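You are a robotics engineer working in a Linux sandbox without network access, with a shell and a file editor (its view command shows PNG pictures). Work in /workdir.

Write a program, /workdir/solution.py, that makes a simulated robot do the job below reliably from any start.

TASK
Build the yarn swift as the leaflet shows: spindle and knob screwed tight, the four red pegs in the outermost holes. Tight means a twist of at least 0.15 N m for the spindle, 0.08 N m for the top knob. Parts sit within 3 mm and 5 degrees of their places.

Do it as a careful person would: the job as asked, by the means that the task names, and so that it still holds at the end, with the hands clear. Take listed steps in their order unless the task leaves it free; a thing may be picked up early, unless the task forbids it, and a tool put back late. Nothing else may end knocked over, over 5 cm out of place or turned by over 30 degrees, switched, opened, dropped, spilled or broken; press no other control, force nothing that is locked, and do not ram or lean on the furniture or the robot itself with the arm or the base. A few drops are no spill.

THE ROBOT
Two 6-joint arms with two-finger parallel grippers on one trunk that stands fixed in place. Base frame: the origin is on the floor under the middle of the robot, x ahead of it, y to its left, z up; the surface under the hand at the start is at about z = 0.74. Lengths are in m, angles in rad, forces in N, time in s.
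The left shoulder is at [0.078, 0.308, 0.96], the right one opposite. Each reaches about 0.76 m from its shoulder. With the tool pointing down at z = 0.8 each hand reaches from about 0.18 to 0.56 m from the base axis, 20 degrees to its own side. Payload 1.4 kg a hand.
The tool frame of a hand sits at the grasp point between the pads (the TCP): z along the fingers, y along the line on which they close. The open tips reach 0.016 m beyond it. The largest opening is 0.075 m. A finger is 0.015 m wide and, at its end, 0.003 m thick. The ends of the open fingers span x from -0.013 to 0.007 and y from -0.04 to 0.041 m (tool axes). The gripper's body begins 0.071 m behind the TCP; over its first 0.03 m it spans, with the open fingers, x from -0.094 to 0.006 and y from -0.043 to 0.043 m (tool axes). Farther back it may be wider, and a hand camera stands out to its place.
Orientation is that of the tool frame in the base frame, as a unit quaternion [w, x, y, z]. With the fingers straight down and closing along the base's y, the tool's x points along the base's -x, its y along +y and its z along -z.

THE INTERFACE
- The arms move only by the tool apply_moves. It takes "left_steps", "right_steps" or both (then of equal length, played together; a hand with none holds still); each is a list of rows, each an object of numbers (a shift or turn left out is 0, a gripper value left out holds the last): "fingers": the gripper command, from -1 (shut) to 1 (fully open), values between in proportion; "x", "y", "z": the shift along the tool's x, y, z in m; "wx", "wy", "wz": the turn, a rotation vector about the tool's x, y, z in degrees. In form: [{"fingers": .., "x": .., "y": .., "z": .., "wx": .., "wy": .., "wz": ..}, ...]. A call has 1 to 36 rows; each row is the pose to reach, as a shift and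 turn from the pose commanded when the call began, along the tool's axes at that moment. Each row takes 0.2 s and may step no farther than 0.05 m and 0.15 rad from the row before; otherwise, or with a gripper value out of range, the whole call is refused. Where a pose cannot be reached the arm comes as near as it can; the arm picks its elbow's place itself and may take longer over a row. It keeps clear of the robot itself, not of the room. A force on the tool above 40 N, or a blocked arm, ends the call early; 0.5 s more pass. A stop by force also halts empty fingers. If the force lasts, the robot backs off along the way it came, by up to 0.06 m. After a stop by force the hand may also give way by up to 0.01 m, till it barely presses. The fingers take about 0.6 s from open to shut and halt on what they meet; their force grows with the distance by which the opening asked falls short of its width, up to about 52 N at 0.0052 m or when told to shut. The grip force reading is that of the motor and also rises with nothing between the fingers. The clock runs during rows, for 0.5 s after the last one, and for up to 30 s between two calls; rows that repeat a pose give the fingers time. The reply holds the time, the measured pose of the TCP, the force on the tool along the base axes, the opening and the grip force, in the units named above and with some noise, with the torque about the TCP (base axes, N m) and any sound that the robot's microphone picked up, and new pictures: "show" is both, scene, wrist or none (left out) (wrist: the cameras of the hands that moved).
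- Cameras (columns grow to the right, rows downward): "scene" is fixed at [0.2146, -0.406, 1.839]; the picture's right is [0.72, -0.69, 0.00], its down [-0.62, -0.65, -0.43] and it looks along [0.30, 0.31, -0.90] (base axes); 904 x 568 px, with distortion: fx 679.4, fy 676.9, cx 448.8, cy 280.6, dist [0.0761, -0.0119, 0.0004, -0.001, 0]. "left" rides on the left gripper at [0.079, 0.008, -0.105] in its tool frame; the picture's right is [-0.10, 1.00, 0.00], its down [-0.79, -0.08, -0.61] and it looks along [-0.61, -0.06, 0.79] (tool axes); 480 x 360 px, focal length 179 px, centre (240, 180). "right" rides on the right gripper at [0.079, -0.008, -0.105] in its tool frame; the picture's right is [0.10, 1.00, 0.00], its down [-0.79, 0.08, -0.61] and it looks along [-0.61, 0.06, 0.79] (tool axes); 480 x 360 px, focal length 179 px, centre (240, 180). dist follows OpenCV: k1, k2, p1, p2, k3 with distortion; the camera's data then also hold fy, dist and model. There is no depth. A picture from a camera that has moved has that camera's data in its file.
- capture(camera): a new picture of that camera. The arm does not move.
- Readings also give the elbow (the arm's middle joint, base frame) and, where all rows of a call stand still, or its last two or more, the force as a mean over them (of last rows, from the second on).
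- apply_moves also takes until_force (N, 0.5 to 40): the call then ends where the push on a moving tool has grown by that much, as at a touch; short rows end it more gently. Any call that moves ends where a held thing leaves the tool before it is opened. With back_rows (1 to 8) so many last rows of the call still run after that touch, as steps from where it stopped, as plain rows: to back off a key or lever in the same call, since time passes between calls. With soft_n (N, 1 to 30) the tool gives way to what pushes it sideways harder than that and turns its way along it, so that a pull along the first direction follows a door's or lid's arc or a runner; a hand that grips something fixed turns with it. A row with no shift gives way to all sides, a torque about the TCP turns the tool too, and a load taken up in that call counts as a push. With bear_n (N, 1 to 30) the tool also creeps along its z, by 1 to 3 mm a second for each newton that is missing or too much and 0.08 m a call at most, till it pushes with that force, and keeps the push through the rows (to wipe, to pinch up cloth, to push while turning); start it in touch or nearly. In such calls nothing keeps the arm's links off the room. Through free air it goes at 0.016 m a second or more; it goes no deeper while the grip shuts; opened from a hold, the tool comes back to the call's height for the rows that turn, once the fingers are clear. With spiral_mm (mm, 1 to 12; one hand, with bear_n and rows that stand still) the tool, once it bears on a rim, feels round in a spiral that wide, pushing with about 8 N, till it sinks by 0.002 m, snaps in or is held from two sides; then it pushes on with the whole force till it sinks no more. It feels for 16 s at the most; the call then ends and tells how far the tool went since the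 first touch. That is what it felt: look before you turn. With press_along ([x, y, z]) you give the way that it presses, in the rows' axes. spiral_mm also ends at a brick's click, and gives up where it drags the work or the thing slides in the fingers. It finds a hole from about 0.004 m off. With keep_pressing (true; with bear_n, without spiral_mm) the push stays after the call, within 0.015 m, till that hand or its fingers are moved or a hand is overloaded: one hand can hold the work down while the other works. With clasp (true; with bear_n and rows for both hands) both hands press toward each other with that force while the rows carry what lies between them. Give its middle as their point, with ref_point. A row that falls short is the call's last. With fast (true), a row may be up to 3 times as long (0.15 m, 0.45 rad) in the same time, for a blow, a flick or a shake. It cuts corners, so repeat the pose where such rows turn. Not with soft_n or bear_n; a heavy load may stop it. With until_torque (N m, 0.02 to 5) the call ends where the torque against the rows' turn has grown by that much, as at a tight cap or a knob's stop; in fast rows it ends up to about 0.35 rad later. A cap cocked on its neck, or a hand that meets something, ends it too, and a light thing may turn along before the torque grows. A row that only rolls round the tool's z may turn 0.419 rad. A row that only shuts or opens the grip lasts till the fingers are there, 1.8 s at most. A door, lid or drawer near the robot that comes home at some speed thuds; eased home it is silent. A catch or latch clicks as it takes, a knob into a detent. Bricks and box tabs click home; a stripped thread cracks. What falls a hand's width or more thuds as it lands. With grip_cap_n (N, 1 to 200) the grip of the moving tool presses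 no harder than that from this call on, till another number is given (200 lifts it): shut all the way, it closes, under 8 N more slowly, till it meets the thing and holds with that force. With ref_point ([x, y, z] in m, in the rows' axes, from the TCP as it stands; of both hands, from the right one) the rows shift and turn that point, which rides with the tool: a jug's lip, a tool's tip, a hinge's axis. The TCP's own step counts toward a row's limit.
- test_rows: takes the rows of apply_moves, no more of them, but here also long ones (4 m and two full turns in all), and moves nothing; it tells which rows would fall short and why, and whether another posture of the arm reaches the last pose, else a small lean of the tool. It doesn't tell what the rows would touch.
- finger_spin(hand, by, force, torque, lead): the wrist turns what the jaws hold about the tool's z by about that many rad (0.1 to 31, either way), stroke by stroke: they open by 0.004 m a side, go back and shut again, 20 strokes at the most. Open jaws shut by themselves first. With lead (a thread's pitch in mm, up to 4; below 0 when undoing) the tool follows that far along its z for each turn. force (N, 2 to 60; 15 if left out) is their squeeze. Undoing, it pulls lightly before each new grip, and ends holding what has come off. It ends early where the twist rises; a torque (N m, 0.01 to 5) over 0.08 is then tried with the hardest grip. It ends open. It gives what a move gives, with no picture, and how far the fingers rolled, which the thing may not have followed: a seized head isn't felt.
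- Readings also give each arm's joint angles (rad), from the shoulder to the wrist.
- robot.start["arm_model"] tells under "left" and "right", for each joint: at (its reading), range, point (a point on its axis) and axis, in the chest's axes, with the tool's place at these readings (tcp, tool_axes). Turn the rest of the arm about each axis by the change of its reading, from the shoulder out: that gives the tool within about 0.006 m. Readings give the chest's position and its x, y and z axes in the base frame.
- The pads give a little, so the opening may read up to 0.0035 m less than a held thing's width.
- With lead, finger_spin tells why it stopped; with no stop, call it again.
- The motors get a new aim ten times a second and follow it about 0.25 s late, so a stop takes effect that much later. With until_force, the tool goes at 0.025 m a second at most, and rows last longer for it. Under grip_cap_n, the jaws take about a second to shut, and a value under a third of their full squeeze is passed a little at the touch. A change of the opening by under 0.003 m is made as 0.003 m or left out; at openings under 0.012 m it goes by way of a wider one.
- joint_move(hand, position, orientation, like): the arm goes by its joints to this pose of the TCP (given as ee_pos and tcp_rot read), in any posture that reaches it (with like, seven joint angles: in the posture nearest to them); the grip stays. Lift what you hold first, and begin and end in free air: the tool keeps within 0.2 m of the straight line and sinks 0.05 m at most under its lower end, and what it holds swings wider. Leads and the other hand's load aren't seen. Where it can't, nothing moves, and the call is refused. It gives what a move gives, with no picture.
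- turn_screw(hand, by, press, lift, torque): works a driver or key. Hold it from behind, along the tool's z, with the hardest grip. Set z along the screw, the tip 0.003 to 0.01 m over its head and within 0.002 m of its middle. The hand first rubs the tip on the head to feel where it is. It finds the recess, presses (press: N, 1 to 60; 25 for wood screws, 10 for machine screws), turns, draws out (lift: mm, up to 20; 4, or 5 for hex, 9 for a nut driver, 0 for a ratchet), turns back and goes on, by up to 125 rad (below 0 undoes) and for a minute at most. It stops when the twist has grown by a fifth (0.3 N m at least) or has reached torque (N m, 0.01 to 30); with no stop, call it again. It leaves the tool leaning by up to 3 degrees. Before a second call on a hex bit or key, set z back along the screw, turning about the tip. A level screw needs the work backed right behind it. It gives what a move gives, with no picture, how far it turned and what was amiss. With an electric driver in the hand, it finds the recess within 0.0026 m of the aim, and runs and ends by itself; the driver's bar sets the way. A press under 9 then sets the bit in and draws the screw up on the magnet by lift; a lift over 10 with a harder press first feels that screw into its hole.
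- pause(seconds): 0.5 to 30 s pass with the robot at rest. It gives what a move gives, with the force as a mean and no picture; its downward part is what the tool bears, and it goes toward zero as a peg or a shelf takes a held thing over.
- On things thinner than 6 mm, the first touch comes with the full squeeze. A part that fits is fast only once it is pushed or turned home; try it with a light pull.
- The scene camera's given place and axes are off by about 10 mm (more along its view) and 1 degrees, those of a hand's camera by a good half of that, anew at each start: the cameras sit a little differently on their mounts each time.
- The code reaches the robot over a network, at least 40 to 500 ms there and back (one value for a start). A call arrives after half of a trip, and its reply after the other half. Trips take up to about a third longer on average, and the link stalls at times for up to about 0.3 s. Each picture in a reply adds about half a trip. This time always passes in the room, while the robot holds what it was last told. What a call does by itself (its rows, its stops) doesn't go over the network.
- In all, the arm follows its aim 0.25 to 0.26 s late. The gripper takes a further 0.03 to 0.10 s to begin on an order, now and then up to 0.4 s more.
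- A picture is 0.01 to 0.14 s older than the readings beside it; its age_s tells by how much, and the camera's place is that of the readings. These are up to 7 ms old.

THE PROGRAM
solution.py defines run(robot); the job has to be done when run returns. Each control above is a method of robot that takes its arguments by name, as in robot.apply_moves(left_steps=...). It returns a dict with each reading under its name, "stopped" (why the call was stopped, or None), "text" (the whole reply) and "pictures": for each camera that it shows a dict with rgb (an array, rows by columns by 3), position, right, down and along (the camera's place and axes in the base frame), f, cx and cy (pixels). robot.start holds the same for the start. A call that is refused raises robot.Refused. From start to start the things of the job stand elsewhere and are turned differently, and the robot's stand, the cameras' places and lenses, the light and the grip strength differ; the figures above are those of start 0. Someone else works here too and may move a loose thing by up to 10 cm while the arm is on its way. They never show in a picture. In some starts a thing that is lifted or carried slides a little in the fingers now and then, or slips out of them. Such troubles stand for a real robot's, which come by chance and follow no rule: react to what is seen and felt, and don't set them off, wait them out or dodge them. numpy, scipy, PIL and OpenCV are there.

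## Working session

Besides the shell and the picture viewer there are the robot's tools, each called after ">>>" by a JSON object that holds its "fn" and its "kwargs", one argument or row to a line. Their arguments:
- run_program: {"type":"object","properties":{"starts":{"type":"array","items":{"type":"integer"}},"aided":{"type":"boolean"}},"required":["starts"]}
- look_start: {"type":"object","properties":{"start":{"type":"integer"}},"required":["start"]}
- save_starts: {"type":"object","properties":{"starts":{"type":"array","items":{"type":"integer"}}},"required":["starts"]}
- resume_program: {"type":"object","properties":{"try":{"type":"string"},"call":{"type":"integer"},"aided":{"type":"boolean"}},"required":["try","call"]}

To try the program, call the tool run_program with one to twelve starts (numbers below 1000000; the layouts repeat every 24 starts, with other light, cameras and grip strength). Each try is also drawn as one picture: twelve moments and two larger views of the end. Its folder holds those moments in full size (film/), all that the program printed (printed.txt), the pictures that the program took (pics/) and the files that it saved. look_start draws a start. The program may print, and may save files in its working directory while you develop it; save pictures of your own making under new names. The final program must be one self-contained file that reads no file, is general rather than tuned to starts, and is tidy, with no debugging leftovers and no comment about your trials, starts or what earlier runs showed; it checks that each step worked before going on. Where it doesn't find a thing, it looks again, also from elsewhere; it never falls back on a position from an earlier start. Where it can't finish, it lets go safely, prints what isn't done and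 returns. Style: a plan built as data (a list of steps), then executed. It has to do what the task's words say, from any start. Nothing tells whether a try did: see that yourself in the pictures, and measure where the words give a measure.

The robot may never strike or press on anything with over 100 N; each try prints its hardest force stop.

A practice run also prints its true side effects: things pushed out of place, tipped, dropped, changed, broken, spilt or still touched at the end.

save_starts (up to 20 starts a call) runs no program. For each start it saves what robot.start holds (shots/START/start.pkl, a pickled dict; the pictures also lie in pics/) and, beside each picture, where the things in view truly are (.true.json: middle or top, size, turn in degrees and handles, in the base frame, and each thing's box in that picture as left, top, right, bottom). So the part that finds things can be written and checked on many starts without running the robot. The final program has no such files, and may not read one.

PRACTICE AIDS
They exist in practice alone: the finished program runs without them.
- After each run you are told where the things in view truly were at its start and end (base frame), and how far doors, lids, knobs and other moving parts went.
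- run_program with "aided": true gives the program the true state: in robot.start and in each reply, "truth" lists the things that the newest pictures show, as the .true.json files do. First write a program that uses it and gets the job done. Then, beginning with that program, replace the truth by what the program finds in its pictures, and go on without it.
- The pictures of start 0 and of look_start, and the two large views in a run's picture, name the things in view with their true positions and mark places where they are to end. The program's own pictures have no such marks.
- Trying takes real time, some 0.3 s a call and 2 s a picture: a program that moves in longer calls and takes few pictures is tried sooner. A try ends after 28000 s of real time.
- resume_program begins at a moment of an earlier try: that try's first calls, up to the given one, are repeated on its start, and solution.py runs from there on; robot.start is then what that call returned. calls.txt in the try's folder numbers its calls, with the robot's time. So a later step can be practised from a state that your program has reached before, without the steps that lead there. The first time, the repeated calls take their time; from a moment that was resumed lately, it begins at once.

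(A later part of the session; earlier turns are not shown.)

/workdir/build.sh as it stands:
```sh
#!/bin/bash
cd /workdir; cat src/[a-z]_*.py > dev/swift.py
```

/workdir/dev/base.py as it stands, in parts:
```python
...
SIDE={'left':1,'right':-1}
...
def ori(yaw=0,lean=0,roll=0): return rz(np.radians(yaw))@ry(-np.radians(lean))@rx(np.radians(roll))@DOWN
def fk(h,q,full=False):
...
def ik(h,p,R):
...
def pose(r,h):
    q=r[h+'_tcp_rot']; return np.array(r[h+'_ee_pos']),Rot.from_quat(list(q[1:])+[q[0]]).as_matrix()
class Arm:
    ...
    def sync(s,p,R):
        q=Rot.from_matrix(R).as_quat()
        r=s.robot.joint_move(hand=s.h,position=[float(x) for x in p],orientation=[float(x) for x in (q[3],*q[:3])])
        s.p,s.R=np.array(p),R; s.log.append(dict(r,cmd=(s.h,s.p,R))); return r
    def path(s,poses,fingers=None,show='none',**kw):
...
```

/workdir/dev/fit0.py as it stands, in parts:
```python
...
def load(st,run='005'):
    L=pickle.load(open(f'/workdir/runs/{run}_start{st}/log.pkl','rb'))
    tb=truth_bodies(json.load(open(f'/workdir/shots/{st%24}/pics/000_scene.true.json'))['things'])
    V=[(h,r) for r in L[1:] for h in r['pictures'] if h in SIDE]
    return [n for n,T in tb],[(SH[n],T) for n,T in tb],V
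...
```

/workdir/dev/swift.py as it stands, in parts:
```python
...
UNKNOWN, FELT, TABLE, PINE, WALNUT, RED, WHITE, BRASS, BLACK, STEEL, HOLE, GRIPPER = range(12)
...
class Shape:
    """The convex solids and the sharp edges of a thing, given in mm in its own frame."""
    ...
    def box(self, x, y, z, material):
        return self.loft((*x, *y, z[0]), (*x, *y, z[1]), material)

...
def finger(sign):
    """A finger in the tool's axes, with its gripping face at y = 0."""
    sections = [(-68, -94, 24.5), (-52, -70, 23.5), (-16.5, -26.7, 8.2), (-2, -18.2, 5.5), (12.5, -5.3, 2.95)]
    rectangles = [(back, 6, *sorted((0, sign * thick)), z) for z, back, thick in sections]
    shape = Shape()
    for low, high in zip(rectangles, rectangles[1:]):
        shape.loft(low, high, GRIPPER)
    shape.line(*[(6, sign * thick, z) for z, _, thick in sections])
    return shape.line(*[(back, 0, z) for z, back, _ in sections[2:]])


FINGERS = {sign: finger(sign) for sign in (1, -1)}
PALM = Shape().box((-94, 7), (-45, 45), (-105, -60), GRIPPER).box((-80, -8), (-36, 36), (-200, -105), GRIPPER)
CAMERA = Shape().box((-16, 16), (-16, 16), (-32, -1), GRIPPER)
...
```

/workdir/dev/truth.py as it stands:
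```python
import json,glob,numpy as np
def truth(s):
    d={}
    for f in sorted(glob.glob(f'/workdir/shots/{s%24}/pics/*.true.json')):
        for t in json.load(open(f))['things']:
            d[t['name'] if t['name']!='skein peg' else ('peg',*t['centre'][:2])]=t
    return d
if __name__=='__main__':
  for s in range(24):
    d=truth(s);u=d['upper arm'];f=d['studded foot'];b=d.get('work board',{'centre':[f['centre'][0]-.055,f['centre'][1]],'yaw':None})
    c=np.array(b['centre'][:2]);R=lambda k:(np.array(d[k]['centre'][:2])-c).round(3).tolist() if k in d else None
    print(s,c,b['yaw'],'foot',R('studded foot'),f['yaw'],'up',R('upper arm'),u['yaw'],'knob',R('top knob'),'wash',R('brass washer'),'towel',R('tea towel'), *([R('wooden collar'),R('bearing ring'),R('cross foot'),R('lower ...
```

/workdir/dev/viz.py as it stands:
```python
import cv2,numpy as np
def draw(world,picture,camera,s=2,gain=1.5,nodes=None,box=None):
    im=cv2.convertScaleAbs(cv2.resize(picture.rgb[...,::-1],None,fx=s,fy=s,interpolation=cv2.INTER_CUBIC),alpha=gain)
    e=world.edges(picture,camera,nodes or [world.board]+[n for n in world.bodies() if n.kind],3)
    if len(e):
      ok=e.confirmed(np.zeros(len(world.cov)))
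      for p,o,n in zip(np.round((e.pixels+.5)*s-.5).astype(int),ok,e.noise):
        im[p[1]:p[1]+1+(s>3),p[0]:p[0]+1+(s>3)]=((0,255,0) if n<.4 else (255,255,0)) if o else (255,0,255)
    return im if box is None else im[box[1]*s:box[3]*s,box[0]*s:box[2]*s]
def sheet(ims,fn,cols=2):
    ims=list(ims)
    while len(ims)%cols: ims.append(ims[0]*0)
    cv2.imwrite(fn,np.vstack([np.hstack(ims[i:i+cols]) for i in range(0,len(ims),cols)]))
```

```bash
cd /workdir; python3 - <<'E'
s=open('src/b_shapes.py').read()
s=s.replace("[(-68, -94, 24.5), (-52, -70, 23.5), (-16.5, -26.7, 8.2), (-2, -18.2, 5.5), (12.5, -5.3, 2.95)]","[(-65, -94, 25), (-48.5, -70, 23.4), (-14, -27, 8.75), (1.5, -18.2, 5.2), (16, -5.3, 2.9)]")
s=s.replace("for z, _, thick in sections])","for z, _, thick in sections[1:]])")
s=s.replace("PALM = Shape().box((-94, 7), (-45, 45), (-105, -60), GRIPPER).box((-80, -8), (-36, 36), (-200, -105), GRIPPER)","PALM = Shape().box((-94, 7), (-45, 45), (-102, -56), GRIPPER).box((-80, -8), (-36, 36), (-200, -102), GRIPPER)")
open('src/b_shapes.py','w').write(s)
E
./build.sh
cat > solution.py <<'E'
import sys; sys.path.insert(0,'/workdir/dev')
from base import *
def run(robot):
    LOG=[];rng=np.random.default_rng(1);out=[]
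    D=np.array([3,11,7,5,6,5.5])*1e-3
    for h,p0,o in (('left',[.46,.02,.86],(-40,20)),('right',[.42,-.05,.82],(45,15))):
        A=Arm(robot,h,LOG);R=ori(*o);r=A.sync(np.array(p0)+[0,0,.03],R)
        lead=np.zeros(6)
        for k in range(24):
            mode=k//8
            tgt=np.array(p0)+rng.uniform(-1,1,3)*[.004,.004,.008];qt=ik(h,tgt,R)
            for it in range(3):
                q=ik(h,*pose(r,h));dq=qt-q;qc0=ik(h,A.p,A.R)
                if mode==0: lead=np.where(abs(dq)>.0007,D*np.sign(dq),lead*.5);qc=qt+lead
                elif mode==1:
                    lag=qc0-q;same=np.sign(lag)==np.sign(dq)
                    qc=qt+np.where(abs(dq)>.0007,np.where(same&(it>0),lag,D*np.sign(dq)),lag*.5)
                else: qc=qt+np.where(abs(dq)>.0007,.7*D*np.sign(dq),0)
                n=4
                r=A.path([fk(h,qc0+(qc-qc0)*min(1,(i+1)/n)) for i in range(n+1)])
                out.append((h,mode,it,q,qt,qc0,qc,ik(h,*pose(r,h)),pose(r,h)[0]-tgt))
        A.sync([.3,.3*SIDE[h],.97],ori(0,10))
    pickle.dump(out,open('out.pkl','wb'))
    for h in SIDE:
      for mode in range(3):
        print(h,mode,[np.sqrt(np.mean([o[-1]**2 for o in out if o[:3]==(h,mode,it)],0)).round(4)*1e3 for it in range(3)])
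E
```

```text
(no output)
```

>>> {"fn": "run_program", "kwargs": {
  "starts": [8,9]
}}

```text
start 8: the program ran to its end; ended at 250 s after 148 calls; force stops 0; side effects: none; picture: runs/008_start8/film.png
truly, at the start (base frame, m): studded foot middle [0.485, 0.0, 0.763], turned -90.0 degrees; cross foot middle [0.475, -0.335, 0.758], turned 0.0 degrees; wooden collar middle [0.555, -0.152, 0.768], turned -46.0 degrees; bearing ring middle [0.55, -0.265, 0.752], turned -90.0 degrees; lower arm middle [0.278, 0.0, 0.757], turned -90.0 degrees; upper arm middle [0.338, 0.0, 0.757], turned -90.0 degrees; brass washer middle [0.305, -0.27, 0.758], turned -90.0 degrees; skein peg middle [0.56, 0.325, 0.796], turned -90.0 degrees; skein peg middle [0.49, 0.325, 0.796], turned -90.0 degrees; skein peg middle [0.56, 0.27, 0.796], turned -90.0 degrees; skein peg middle [0.49, 0.27, 0.796], turned -90.0 degrees; spindle middle [0.56, 0.19, 0.788], turned -90.0 degrees; top knob middle [0.45, -0.255, 0.757], turned -90.0 degrees; tea towel middle [0.402, 0.501, 0.76], its own corners [[0.445, 0.488, 0.741], [0.481, 0.608, 0.742], [0.404, 0.588, 0.742], [0.287, 0.444, 0.741]], 24% lying open; work board middle [0.43, 0.0, 0.752], turned -90.0 degrees; swift leaflet middle [0.737, -0.325, 0.873], turned -90.0 degrees
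truly, at the end (base frame, m): studded foot middle [0.485, 0.0, 0.763], turned -90.0 degrees; cross foot middle [0.475, -0.335, 0.758], turned 0.0 degrees; wooden collar middle [0.555, -0.152, 0.768], turned -46.0 degrees; bearing ring middle [0.55, -0.265, 0.752], turned -90.0 degrees; lower arm middle [0.278, 0.0, 0.757], turned -90.0 degrees; upper arm middle [0.338, 0.0, 0.757], turned -90.0 degrees; brass washer middle [0.305, -0.27, 0.758], turned -90.0 degrees; skein peg middle [0.56, 0.325, 0.796], turned -90.0 degrees; skein peg middle [0.49, 0.325, 0.796], turned -90.0 degrees; skein peg middle [0.56, 0.27, 0.796], turned -90.0 degrees; skein peg middle [0.49, 0.27, 0.796], turned -90.0 degrees; spindle middle [0.56, 0.19, 0.788], turned -90.0 degrees; top knob middle [0.45, -0.255, 0.757], turned -90.0 degrees; tea towel middle [0.402, 0.501, 0.76], its own corners [[0.445, 0.488, 0.741], [0.481, 0.608, 0.742], [0.404, 0.588, 0.742], [0.287, 0.444, 0.741]], 24% lying open; work board middle [0.43, 0.0, 0.752], turned -90.0 degrees
left 0 [array([1.1, 0.9, 1.8]), array([0.9, 0.8, 1.5]), array([0.8, 0.6, 1.3])]
left 1 [array([1. , 0.8, 2. ]), array([1. , 0.6, 1.3]), array([0.9, 0.8, 1.6])]
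left 2 [array([1.5, 1.5, 3.3]), array([1.1, 0.8, 2.1]), array([0.7, 0.8, 1.8])]
right 0 [array([1.5, 1.2, 1.8]), array([0.7, 1.1, 1.4]), array([0.9, 0.9, 1.4])]
right 1 [array([1.1, 0.9, 1.1]), array([0.8, 0.9, 0.4]), array([1.1, 1. , 1.2])]
right 2 [array([0.9, 0.8, 2.2]), array([1. , 0.7, 1.9]), array([0.9, 0.7, 1.9])]

start 9: the program ran to its end; ended at 244 s after 148 calls; force stops 0; side effects: none; picture: runs/008_start9/film.png
truly, at the start (base frame, m): studded foot middle [0.485, 0.0, 0.763], turned -90.0 degrees; cross foot middle [0.475, -0.335, 0.758], turned 0.0 degrees; wooden collar middle [0.576, -0.112, 0.768], turned 89.0 degrees; bearing ring middle [0.472, -0.403, 0.744], turned 140.0 degrees; lower arm middle [0.278, 0.0, 0.757], turned -90.0 degrees; upper arm middle [0.338, 0.0, 0.757], turned -90.0 degrees; brass washer middle [0.305, -0.27, 0.758], turned -90.0 degrees; skein peg middle [0.56, 0.325, 0.796], turned -90.0 degrees; skein peg middle [0.49, 0.325, 0.796], turned -90.0 degrees; skein peg middle [0.56, 0.27, 0.796], turned -90.0 degrees; skein peg middle [0.49, 0.27, 0.796], turned -90.0 degrees; spindle middle [0.56, 0.19, 0.788], turned -90.0 degrees; top knob middle [0.45, -0.255, 0.757], turned -90.0 degrees; tea towel middle [0.402, 0.501, 0.76], its own corners [[0.445, 0.488, 0.741], [0.481, 0.608, 0.742], [0.404, 0.588, 0.742], [0.287, 0.444, 0.741]], 24% lying open; work board middle [0.43, 0.0, 0.752], turned -90.0 degrees
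truly, at the end (base frame, m): studded foot middle [0.485, 0.0, 0.763], turned -90.0 degrees; cross foot middle [0.475, -0.335, 0.758], turned 0.0 degrees; wooden collar middle [0.576, -0.112, 0.768], turned 89.0 degrees; bearing ring middle [0.472, -0.403, 0.744], turned 140.0 degrees; lower arm middle [0.278, 0.0, 0.757], turned -90.0 degrees; upper arm middle [0.338, 0.0, 0.757], turned -90.0 degrees; brass washer middle [0.305, -0.27, 0.758], turned -90.0 degrees; skein peg middle [0.56, 0.325, 0.796], turned -90.0 degrees; skein peg middle [0.49, 0.325, 0.796], turned -90.0 degrees; skein peg middle [0.56, 0.27, 0.796], turned -90.0 degrees; skein peg middle [0.49, 0.27, 0.796], turned -90.0 degrees; spindle middle [0.56, 0.19, 0.788], turned -90.0 degrees; top knob middle [0.45, -0.255, 0.757], turned -90.0 degrees; tea towel middle [0.402, 0.501, 0.76], its own corners [[0.445, 0.488, 0.741], [0.481, 0.608, 0.742], [0.404, 0.588, 0.742], [0.287, 0.444, 0.741]], 24% lying open; work board middle [0.43, 0.0, 0.752], turned -90.0 degrees; swift leaflet middle [0.731, -0.335, 0.873], turned -90.0 degrees
left 0 [array([1.3, 0.9, 1.8]), array([0.6, 0.6, 1.2]), array([1.2, 1. , 1.6])]
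left 1 [array([0.9, 1. , 2.4]), array([1.1, 1.1, 1.1]), array([1.3, 0.7, 1.3])]
left 2 [array([0.8, 0.9, 2.9]), array([0.7, 0.6, 2.4]), array([0.9, 0.6, 2.1])]
right 0 [array([1.5, 1.2, 1.9]), array([0.9, 1.1, 1.3]), array([1. , 0.9, 0.9])]
right 1 [array([0.8, 1. , 0.9]), array([1.2, 0.7, 1.1]), array([1.6, 1.1, 1.4])]
right 2 [array([0.8, 0.8, 2. ]), array([0.9, 0.7, 2.1]), array([1.2, 0.7, 1.9])]
```

```bash
cd /workdir; cat > tmp/a.py <<'E'
import pickle,numpy as np
np.set_printoptions(precision=1,suppress=True,linewidth=200,floatmode='fixed',sign=' ')
O=pickle.load(open('runs/008_start9/out.pkl','rb'))
f=lambda v:' '.join(f'{x*1e3:5.1f}' for x in v)
for h,mode,it,q,qt,qc0,qc,q1,e in O[72+24:72+48]: print(it,'dcmd',f(qc-qc0),'| dq',f(q1-q),'| lag',f(qc-q1))
O+=pickle.load(open('runs/008_start8/out.pkl','rb'))
for j in range(6):
    dc=np.array([o[6][j]-o[5][j] for o in O]);dq=np.array([o[7][j]-o[3][j] for o in O]);lag=np.array([o[6][j]-o[7][j] for o in O])
    k=abs(dc)<.001;m=(abs(dq)>.004)&(dq*dc>0)
    print(j,k.sum(),'still: dq rms',(np.sqrt((dq[k]**2).mean())*1e3).round(1),'frac moved',(abs(dq[k])>.0007).mean().round(2),'| moving lag',m.sum(),(lag[m]*np.sign(dq[m])).mean().round(4),(lag[m]*np.sign(dq[m])).std().round(4))
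E
python3 tmp/a.py
```

```text
0 dcmd   6.8  31.4 -13.3  -0.3  -3.6 -15.4 | dq   2.0   3.4  -6.9   0.3   5.1  -0.9 | lag   5.7  15.1 -11.8   1.2  -1.4  -8.6
1 dcmd   2.7   4.1  -4.8  -0.3  -5.0  -3.1 | dq   3.0   5.4  -2.6  -0.6  -2.3  -2.7 | lag   5.4  13.8 -14.1   1.5  -4.2  -9.1
2 dcmd  -3.0 -26.1  -2.3   0.9  -2.8   4.1 | dq  -1.1   0.0 -15.9   8.5  -3.7  -0.5 | lag   3.5 -12.3  -0.5  -6.1  -3.4  -4.6
0 dcmd -11.9  35.8 -20.2  17.4  11.8  16.0 | dq  -7.5   7.6 -10.1   7.8   7.7  11.1 | lag  -0.9  15.9 -10.6   3.4   0.8   0.4
1 dcmd   6.0   4.9  -3.6 -10.0 -12.0 -11.0 | dq   3.3   8.7  -5.2  -1.8  -8.9  -4.8 | lag   1.7  12.0  -9.0  -4.8  -2.3  -5.9
2 dcmd  -6.0 -26.9  17.6   2.6  12.0   2.6 | dq  -3.8  -2.2   3.2  -4.7   8.1   0.8 | lag  -0.5 -12.7   5.4   2.4   1.7  -4.1
0 dcmd   4.2  -6.2 -29.4  29.1 -11.5   2.6 | dq   2.9  -5.9 -15.6  26.7  -5.5  -0.2 | lag   0.9 -13.0  -8.3   4.8  -4.4  -1.3
1 dcmd  -6.0  -2.0  -1.3  -2.6  12.0   7.5 | dq  -1.7  -0.9  -5.6   4.5  -0.2  -0.2 | lag  -3.5 -14.0  -4.0  -2.3   7.8   6.5
2 dcmd   1.3  -1.1  15.3  -4.7   1.8   1.0 | dq  -0.8  -1.9   5.1  -3.9   4.7   4.7 | lag  -1.3 -13.2   6.2  -3.0   4.9   2.7
0 dcmd   8.9  26.4  40.2 -44.4 -14.9 -16.0 | dq   4.0   3.2  42.8 -46.2  -1.4  -6.4 | lag   3.6   9.9   3.5  -1.2  -8.6  -6.8
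1 dcmd  -1.2 -22.0 -14.0  10.0  -2.6  -1.3 | dq   0.2  -1.7 -11.9  13.7 -10.7  -3.3 | lag   2.1 -10.4   1.4  -5.0  -0.4  -4.8
2 dcmd  -0.7   5.8   8.4 -10.0  14.6  12.3 | dq   1.0   0.0   1.3  -7.5   9.5   4.7 | lag   0.3  -4.6   8.5  -7.5   4.7   2.8
0 dcmd -15.3  25.3 -28.5  21.5   2.9  10.9 | dq -11.5   6.4  -8.6   8.1   6.2  10.8 | lag  -3.5  14.3 -11.4   5.8   1.4   2.9
1 dcmd   1.3   3.3  -4.4   0.8 -12.0 -11.0 | dq  -0.4   2.2  -3.1   2.5  -8.2  -3.0 | lag  -1.9  15.3 -12.7   4.2  -2.3  -5.1
2 dcmd   0.8   1.0  -1.3 -10.8  12.0   2.9 | dq  -0.3   7.3 -10.8  -0.0   7.6   1.1 | lag  -0.7   9.0  -3.2  -6.6   2.0  -3.3
0 dcmd  13.7 -60.8  44.1  19.6 -14.5 -12.4 | dq   8.4 -37.7  33.5  13.6 -10.7 -11.3 | lag   4.6 -14.2   7.4  -0.6  -1.8  -4.4
1 dcmd   1.6  -3.2  -3.3  -5.6  12.0  11.0 | dq   2.8  -2.6   2.6  -4.8   2.9   1.3 | lag   3.5 -14.8   1.5  -1.3   7.3   5.3
2 dcmd  -7.6   6.8 -10.7  -0.7   1.3  -2.8 | dq  -1.7   0.6  -4.6  -0.1  -0.9  -2.0 | lag  -2.4  -8.6  -4.6  -2.0   9.5   4.4
0 dcmd  -8.5  40.9 -11.9 -13.9   0.8  11.0 | dq  -7.6  21.3 -11.2 -13.2  10.1  12.5 | lag  -3.3  11.0  -5.3  -2.7   0.3   2.9
1 dcmd   1.3  -5.5  14.0  10.0 -12.0 -11.0 | dq  -0.2  -1.4   3.0   7.1  -2.5  -1.9 | lag  -1.8   6.9   5.7   0.2  -9.2  -6.2
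2 dcmd   0.8   1.4 -14.0 -10.0  -3.2   2.4 | dq   0.7   0.3  -3.6 -10.9 -11.7  -3.2 | lag  -1.7   8.1  -4.7   1.1  -0.7  -0.5
0 dcmd  14.8   4.2  -5.6  15.1  12.4 -13.0 | dq   8.0   1.7  -4.3   8.5   7.6  -7.0 | lag   5.1  10.5  -6.0   7.6   4.1  -6.5
1 dcmd   2.1  -5.7  14.0   2.6 -12.0  -1.0 | dq   2.6  -0.7   4.5   9.1  -4.2  -4.4 | lag   4.6   5.5   3.5   1.2  -3.7  -3.1
2 dcmd  -2.8  -2.5 -14.0 -12.6  12.0  12.0 | dq   0.8   1.5 -11.2  -6.7   1.1   5.8 | lag   1.0   1.5   0.7  -4.7   7.2   3.1
0 63 still: dq rms 1.3 frac moved 0.43 | moving lag 56 0.003 0.0018
1 98 still: dq rms 3.5 frac moved 0.68 | moving lag 78 0.0135 0.004
2 53 still: dq rms 6.9 frac moved 0.89 | moving lag 178 0.0051 0.0055
3 54 still: dq rms 5.7 frac moved 0.8 | moving lag 175 0.0026 0.0042
4 56 still: dq rms 3.0 frac moved 0.54 | moving lag 103 0.0026 0.0019
5 53 still: dq rms 3.3 frac moved 0.7 | moving lag 121 0.003 0.0023
```

```bash
cd /workdir && ls && cat build.sh && wc -l src/*.py dev/*.py && cat src/a_geometry.py
```

```text
build.sh
dev
pics
runs
shots
solution.py
src
start0
tmp
#!/bin/bash
cd /workdir; cat src/[a-z]_*.py > dev/swift.py
  155 src/a_geometry.py
  201 src/b_shapes.py
  468 src/c_vision.py
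   63 dev/base.py
   85 dev/eye.py
   99 dev/fit0.py
   46 dev/geo.py
  824 dev/swift.py
   12 dev/truth.py
   13 dev/viz.py
 1966 total
"""Builds the yarn swift of the leaflet with two arms, guided by the cameras on the hands.

One Kalman filter holds the poses of all parts and the errors of the arms and their cameras. It is
corrected by matching the edges of simple solids to each picture. The steps in PLAN use it to grasp,
carry, fit and screw the parts, and each step checks its result before the next one begins.
"""
from dataclasses import dataclass
from functools import cached_property
from itertools import product

import cv2
import numpy as np
from scipy.spatial.transform import Rotation

MM = 1e-3
DEG = np.pi / 180
UP = np.array([0.0, 0.0, 1.0])


class Trouble(Exception):
    """A step did not work out."""


# ---------------------------------------------------------------------------------------------
# Frames
# ---------------------------------------------------------------------------------------------

def rx(angle):
    c, s = np.cos(angle), np.sin(angle)
    return np.array([[1, 0, 0], [0, c, -s], [0, s, c]])


def ry(angle):
    c, s = np.cos(angle), np.sin(angle)
    return np.array([[c, 0, s], [0, 1, 0], [-s, 0, c]])


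def rz(angle):
    c, s = np.cos(angle), np.sin(angle)
    return np.array([[c, -s, 0], [s, c, 0], [0, 0, 1]])


def frame(position=(0, 0, 0), rotation=np.eye(3)):
    pose = np.eye(4)
    pose[:3, :3], pose[:3, 3] = rotation, position
    return pose


def flat(x=0.0, y=0.0, z=0.0, yaw=0.0):
    return frame((x, y, z), rz(yaw))


def inv(pose):
    return frame(-pose[:3, 3] @ pose[:3, :3], pose[:3, :3].T)


def apply(pose, points):
    return np.asarray(points) @ pose[:3, :3].T + pose[:3, 3]


def nudge(step):
    """The pose that a shift and a rotation vector stand for."""
    return frame(step[:3], cv2.Rodrigues(np.array(step[3:], float))[0])


def twist(pose):
    """The shift and the rotation vector of a pose."""
    return np.r_[pose[:3, 3], Rotation.from_matrix(pose[:3, :3]).as_rotvec()]


def adjoint(pose):
    """Takes a small twist in a frame's own axes to the axes of its parent."""
    result = np.zeros((6, 6))
    result[:3, :3] = result[3:, 3:] = pose[:3, :3]
    result[:3, 3:] = np.cross(pose[:3, 3], pose[:3, :3].T).T
    return result


def unit(vectors):
    return vectors / np.maximum(np.linalg.norm(vectors, axis=-1, keepdims=True), 1e-12)


def wrap(angle, period=2 * np.pi):
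    return (angle + period / 2) % period - period / 2


def yaw_of(pose):
    return np.arctan2(pose[1, 0], pose[0, 0])


def tilt_of(pose):
    return np.arccos(np.clip(pose[2, 2], -1, 1))


def spread(x, y, z, about_x, about_y, about_z):
    """Standard deviations of a pose, given in mm and degrees."""
    return np.array([x * MM, y * MM, z * MM, about_x * DEG, about_y * DEG, about_z * DEG])


# ---------------------------------------------------------------------------------------------
# Arm kinematics
# ---------------------------------------------------------------------------------------------

SIDES = {"left": 1, "right": -1}
DOWN = np.diag([-1.0, 1.0, -1.0])
LOWEST = np.array([-2.5, -1.53, 0.30, -1.53, -1.5, -2.05])
HIGHEST = np.array([2.5, 2.05, 3.05, 1.535, 1.5, 2.05])
UPPER_ARM, FOREARM, ELBOW_BEND = 0.264, np.hypot(0.245, 0.06), np.arctan2(0.06, 0.245)
LINKS = np.array([[0, 0, 0], [0.02, 0, 0], [0, 0, UPPER_ARM], [0.245, 0, 0.06], [0, 0, -0.074], [0, 0, 0]])
WRIST_TO_TOOL = np.array([-0.044, 0, -0.1663])


def shoulder(side):
    return np.array([0.06, 0.3 * SIDES[side], 0.96])


def pointing(yaw, lean):
    """The tool's axes with the fingers down, tilted by lean toward the heading yaw."""
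    return rz(yaw) @ ry(-lean) @ DOWN


def forward(side, angles):
    """The tool's pose and, as columns, the twist that each joint gives it."""
    point, axes, screws = shoulder(side), np.eye(3), np.zeros((6, 6))
    turns = angles - np.array([0, 0, 1, 1, 0, 0]) * np.pi / 2
    for joint, about in enumerate((2, 1, 1, 1, 0, 2)):
        point = point + axes @ LINKS[joint]
        screws[:3, joint], screws[3:, joint] = point, axes[:, about]
        axes = axes @ (rx, ry, rz)[about](turns[joint])
    screws[:3] = np.cross(screws[:3].T, screws[3:].T).T
    return frame(point + axes @ WRIST_TO_TOOL, axes @ DOWN), screws


def backward(side, poses):
    """The joint angles for one tool pose or an array of them; a straight elbow where out of reach."""
    axes = poses[..., :3, :3] @ DOWN
    x, y, z = np.moveaxis(poses[..., :3, 3] - axes @ WRIST_TO_TOOL - shoulder(side), -1, 0)
    heading = np.arctan2(y, x)
    c, s = np.cos(heading)[..., None], np.sin(heading)[..., None]
    ahead, across = c * axes[..., 0, :] + s * axes[..., 1, :], c * axes[..., 1, :] - s * axes[..., 0, :]
    pitch = np.arctan2(ahead[..., 2], axes[..., 2, 2])
    out = np.hypot(x, y) - LINKS[1, 0] - LINKS[4, 2] * np.sin(pitch)
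    up = z - LINKS[4, 2] * np.cos(pitch)
    bend = np.arccos(np.clip((out ** 2 + up ** 2 - UPPER_ARM ** 2 - FOREARM ** 2) / (2 * UPPER_ARM * FOREARM), -1, 1))
    lift = np.arctan2(out, up) - np.arctan2(FOREARM * np.sin(bend), UPPER_ARM + FOREARM * np.cos(bend))
    elbow = bend + ELBOW_BEND
    return np.stack([heading, lift, elbow, pitch + np.pi - lift - elbow,
                     -np.arcsin(across[..., 2]), np.arctan2(across[..., 0], across[..., 1])], -1)


def slack(angles):
    """How far the joint nearest to its limit is from it."""
    return np.minimum(angles - LOWEST, HIGHEST - angles).min(-1)
```

```bash
cd /workdir && cat src/b_shapes.py
```

```text
# ---------------------------------------------------------------------------------------------
# Shapes
# ---------------------------------------------------------------------------------------------

UNKNOWN, FELT, TABLE, PINE, WALNUT, RED, WHITE, BRASS, BLACK, STEEL, HOLE, GRIPPER = range(12)
# Brightness, warmth and greenness of each material against the felt, on a logarithmic scale.
COLOURS = np.array([[0, 0, 0], [0, 0, 0], [0.2, 0.13, 0.45], [0.45, 0.65, 0.18], [-0.1, 0.7, -0.05],
                    [-0.1, 1.05, -0.8], [0.85, 0.2, 0.05], [0.2, 1.25, 0.9], [-0.6, 0.1, 0],
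                    [0, 0.1, 0], [-2, 0, 0], [-2, 0.05, 0]])


class Shape:
    """The convex solids and the sharp edges of a thing, given in mm in its own frame."""

    def __init__(self):
        self.lofts, self.cones, self.holes, self.lines, self.grains = [], [], [], [], []

    def line(self, *corners):
        for start, end in zip(corners, corners[1:]):
            self.lines.append(self.dotted(np.array(start) * MM, np.array(end) * MM))
        return self

    @staticmethod
    def dotted(start, end):
        count = max(1, int(np.linalg.norm(end - start) / MM))
        step = (end - start) / count
        return start + np.outer(np.arange(count) + 0.5, step), np.tile(step, (count, 1))

    def circle(self, x, z, radius):
        count = 4 * max(8, int(1.5 * radius))
        for quarter in np.split((np.arange(count) + 0.5) * 2 * np.pi / count, 4):
            c, s = radius * np.cos(quarter), radius * np.sin(quarter)
            self.lines.append((np.c_[x + c, s, z + 0 * c] * MM, np.c_[-s, c, 0 * c] * 2 * np.pi / count * MM))
        return self

    def loft(self, low, high, material):
        """The solid between two level rectangles, each given as (x0, x1, y0, y1, z)."""
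        low, high = np.array(low) * MM, np.array(high) * MM
        signs = np.array([-1, 1, -1, 1])
        slopes = (high[:4] - low[:4]) / (high[4] - low[4])
        normals = np.vstack([signs[:, None] * np.c_[[1, 1, 0, 0], [0, 0, 1, 1], -slopes], -UP, UP])
        limits = np.r_[signs * (low[:4] - slopes * low[4]), -low[4], high[4]]
        self.lofts.append((normals, limits, material))
        for x0, x1, y0, y1, z in np.linspace(low, high, 2 + int((high[4] - low[4]) / 0.008)):
            self.grains += product(np.linspace(x0, x1, 2 + int((x1 - x0) / 0.012)),
                                   np.linspace(y0, y1, 2 + int((y1 - y0) / 0.012)), [z])
        return self

    def box(self, x, y, z, material):
        return self.loft((*x, *y, z[0]), (*x, *y, z[1]), material)

    def outline(self, corners, y):
        """The edges of a prism with these (x, z) corners."""
        for (x0, z0), (x1, z1) in zip(corners, corners[1:] + corners[:1]):
            self.line((x1, y[0], z1), (x0, y[0], z0), (x0, y[1], z0), (x1, y[1], z1))
        return self

    def block(self, x, y, z, material):
        return self.box(x, y, z, material).outline([(x[0], z[0]), (x[1], z[0]), (x[1], z[1]), (x[0], z[1])], y)

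    def lathe(self, profile, material):
        """A round solid about z with these (radius, z) corners."""
        for (r0, z0), (r1, z1) in zip(profile, profile[1:]):
            if z1 > z0:
                self.cones.append((np.array([z0, z1, r0, r1]) * MM, material))
        for radius, z in profile:
            self.circle(0, z, radius)
            self.grains += list(np.vstack([points for points, _ in self.lines[-4:]])[::4])
        return self

    def hole(self, x, z, radius):
        self.holes.append(np.array([x, z, radius]) * MM)
        return self.circle(x, z, radius)

    @cached_property
    def cloud(self):
        return np.array(self.grains)

    @cached_property
    def corners(self):
        return np.array(list(product(*zip(self.cloud.min(0) - MM, self.cloud.max(0) + MM))))

    def edges(self, eye):
        """Points on the edges as seen from eye, their steps along the edge and the edge's number."""
        lines = list(self.lines)
        for (z0, z1, r0, r1), _ in self.cones:
            sine = (r0 + (r1 - r0) * (eye[2] - z0) / (z1 - z0)) / max(np.hypot(eye[0], eye[1]), 1e-9)
            if abs(sine) < 1:
                for angle in np.arctan2(eye[1], eye[0]) + np.array([1, -1]) * np.arccos(sine):
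                    out = np.array([np.cos(angle), np.sin(angle), 0])
                    lines.append(self.dotted(r0 * out + z0 * UP, r1 * out + z1 * UP))
        points, steps = zip(*lines)
        return np.vstack(points), np.vstack(steps), np.repeat(np.arange(len(lines)), [len(p) for p in points])

    def cast(self, eye, rays):
        """The depth, material and normal of the first surface on each ray from eye."""
        depth, material, normal = np.full(len(rays), np.inf), np.zeros(len(rays), int), np.zeros(rays.shape)

        def record(reached, hit, stuff):
            hit &= (reached > 0) & (reached < depth)
            depth[hit], material[hit] = reached[hit], stuff
            return hit

        with np.errstate(all="ignore"):
            for normals, limits, stuff in self.lofts:
                rate = normals @ rays.T
                crossing = (limits - normals @ eye)[:, None] / rate
                entries = np.where(rate < 0, crossing, -np.inf)
                entry = entries.max(0)
                hit = record(entry, entry <= np.where(rate >= 0, crossing, np.inf).min(0), stuff)
                normal[hit] = unit(normals)[entries[:, hit].argmax(0)]
            for (z0, z1, r0, r1), stuff in self.cones:
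                slope = (r1 - r0) / (z1 - z0)
                level = r0 + slope * (eye[2] - z0)
                a = rays[:, 0] ** 2 + rays[:, 1] ** 2 - (slope * rays[:, 2]) ** 2
                b = rays[:, :2] @ eye[:2] - level * slope * rays[:, 2]
                entry = (-b - np.sqrt(b * b - a * (eye[:2] @ eye[:2] - level ** 2))) / a
                hit = record(entry, abs(eye[2] + entry * rays[:, 2] - (z0 + z1) / 2) <= (z1 - z0) / 2, stuff)
                outward = unit(eye[:2] + entry[hit, None] * rays[hit, :2])
                normal[hit] = unit(np.c_[outward, np.full(len(outward), -slope)])
                for z, radius, facing in ((z0, r0, -1), (z1, r1, 1)):
                    if (eye[2] - z) * facing > 0:
                        entry = (z - eye[2]) / rays[:, 2]
                        off = np.hypot(eye[0] + entry * rays[:, 0], eye[1] + entry * rays[:, 1])
                        normal[record(entry, off <= radius, stuff)] = facing * UP
            spots = eye + depth[:, None] * rays
            for x, z, radius in self.holes:
                material[(abs(spots[:, 2] - z) < 1e-5) & (np.hypot(spots[:, 0] - x, spots[:, 1]) < radius)] = HOLE
        return depth, material, normal


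def lapped_bar(length, width, height, material, notch_up):
    """A bar along x with a half-lap notch that takes another of its kind."""
    end, notch, half, y = length / 2, width / 2 + 0.5, height / 2, (-width / 2, width / 2)
    whole, cut = (0, height) if notch_up else (height, 0)
    shape = Shape().box((-end, -notch), y, (0, height), material).box((notch, end), y, (0, height), material)
    shape.box((-notch, notch), y, sorted((whole, half)), material)
    return shape.outline([(-end, whole), (end, whole), (end, cut), (notch, cut), (notch, half),
                          (-notch, half), (-notch, cut), (-end, cut)], y)


def long_arm(notch_up):
    shape = lapped_bar(420, 28, 18, PINE, notch_up).hole(0, 9 if notch_up else 18, 5.7)
    for x in (120, 155, 190):
        shape.hole(x, 18, 5).hole(-x, 18, 5)
    return shape


def finger(sign):
    """A finger in the tool's axes, with its gripping face at y = 0."""
    sections = [(-65, -94, 25), (-48.5, -70, 23.4), (-14, -27, 8.75), (1.5, -18.2, 5.2), (16, -5.3, 2.9)]
    rectangles = [(back, 6, *sorted((0, sign * thick)), z) for z, back, thick in sections]
    shape = Shape()
    for low, high in zip(rectangles, rectangles[1:]):
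        shape.loft(low, high, GRIPPER)
    shape.line(*[(6, sign * thick, z) for z, _, thick in sections[1:]])
    return shape.line(*[(back, 0, z) for z, back, _ in sections[2:]])


FINGERS = {sign: finger(sign) for sign in (1, -1)}
PALM = Shape().box((-94, 7), (-45, 45), (-102, -56), GRIPPER).box((-80, -8), (-36, 36), (-200, -102), GRIPPER)
CAMERA = Shape().box((-16, 16), (-16, 16), (-32, -1), GRIPPER)
BOARD_X, BOARD_Y, BOARD_THICKNESS = 0.18, 0.37, 0.008
BOARD = Shape().block((-180, 180), (-370, 370), (-8, 0), FELT)
TABLE_TOP = Shape().box((-215, 400), (-520, 620), (-30, -8), TABLE)
# The room that is left to the leaflet behind the board and to the cloths beside it.
SURROUNDINGS = (Shape().loft((200, 450, -600, -30, -8), (330, 450, -600, -30, 260), UNKNOWN)
                .box((-170, 120), (385, 650), (-8, 50), UNKNOWN))
PEG_HOLES = [(x * MM, y * MM) for x in (-35, 35) for y in (-27.5, 27.5)]


@dataclass(frozen=True)
class Kind:
    """A sort of thing: its shape, and its outline from above (mm) at the height where it shows best."""
    shape: Shape
    material: int
    length: float
    width: float
    level: float
    round: bool = True
    rest: float = 0.0


KINDS = {
    "studded foot": Kind(lapped_bar(240, 40, 20, WALNUT, True).lathe([(3, 10), (3, 31)], STEEL),
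                         WALNUT, 240, 40, 14, round=False),
    "cross foot": Kind(lapped_bar(240, 40, 20, WALNUT, False).hole(0, 20, 3.6), WALNUT, 240, 40, 14, round=False),
    "lower arm": Kind(long_arm(True), PINE, 420, 28, 13, round=False),
    "upper arm": Kind(long_arm(False), PINE, 420, 28, 13, round=False),
    "peg block": Kind(Shape().block((-53, 53), (-45, 45), (0, 12), PINE), PINE, 106, 90, 9, round=False),
    "spindle holder": Kind(Shape().lathe([(20, 0), (20, 11)], PINE), PINE, 40, 40, 8),
    "collar": Kind(Shape().lathe([(22, 0), (22, 40)], WALNUT).hole(0, 40, 5.7), WALNUT, 44, 44, 22),
    "ring": Kind(Shape().lathe([(17, 0), (17, 8)], WHITE).hole(0, 8, 5.7), WHITE, 34, 34, 8),
    "washer": Kind(Shape().lathe([(13.5, 0), (13.5, 3)], BRASS).hole(0, 3, 5.7), BRASS, 27, 27, 2, rest=9),
    "knob": Kind(Shape().lathe([(15, 0), (15, 14), (13, 15), (8, 18), (1, 19)], BLACK), BLACK, 30, 30, 9),
    "spindle": Kind(Shape().lathe([(10, 0), (10, 20), (5, 20), (5, 70), (3, 70), (3, 80)], STEEL), STEEL, 20, 20, 20),
    "peg": Kind(Shape().lathe([(4.5, 0), (4.5, 20), (6.5, 20), (5.5, 82), (7, 88), (7, 92), (4, 96)], RED),
                RED, 14, 14, 90),
}
```

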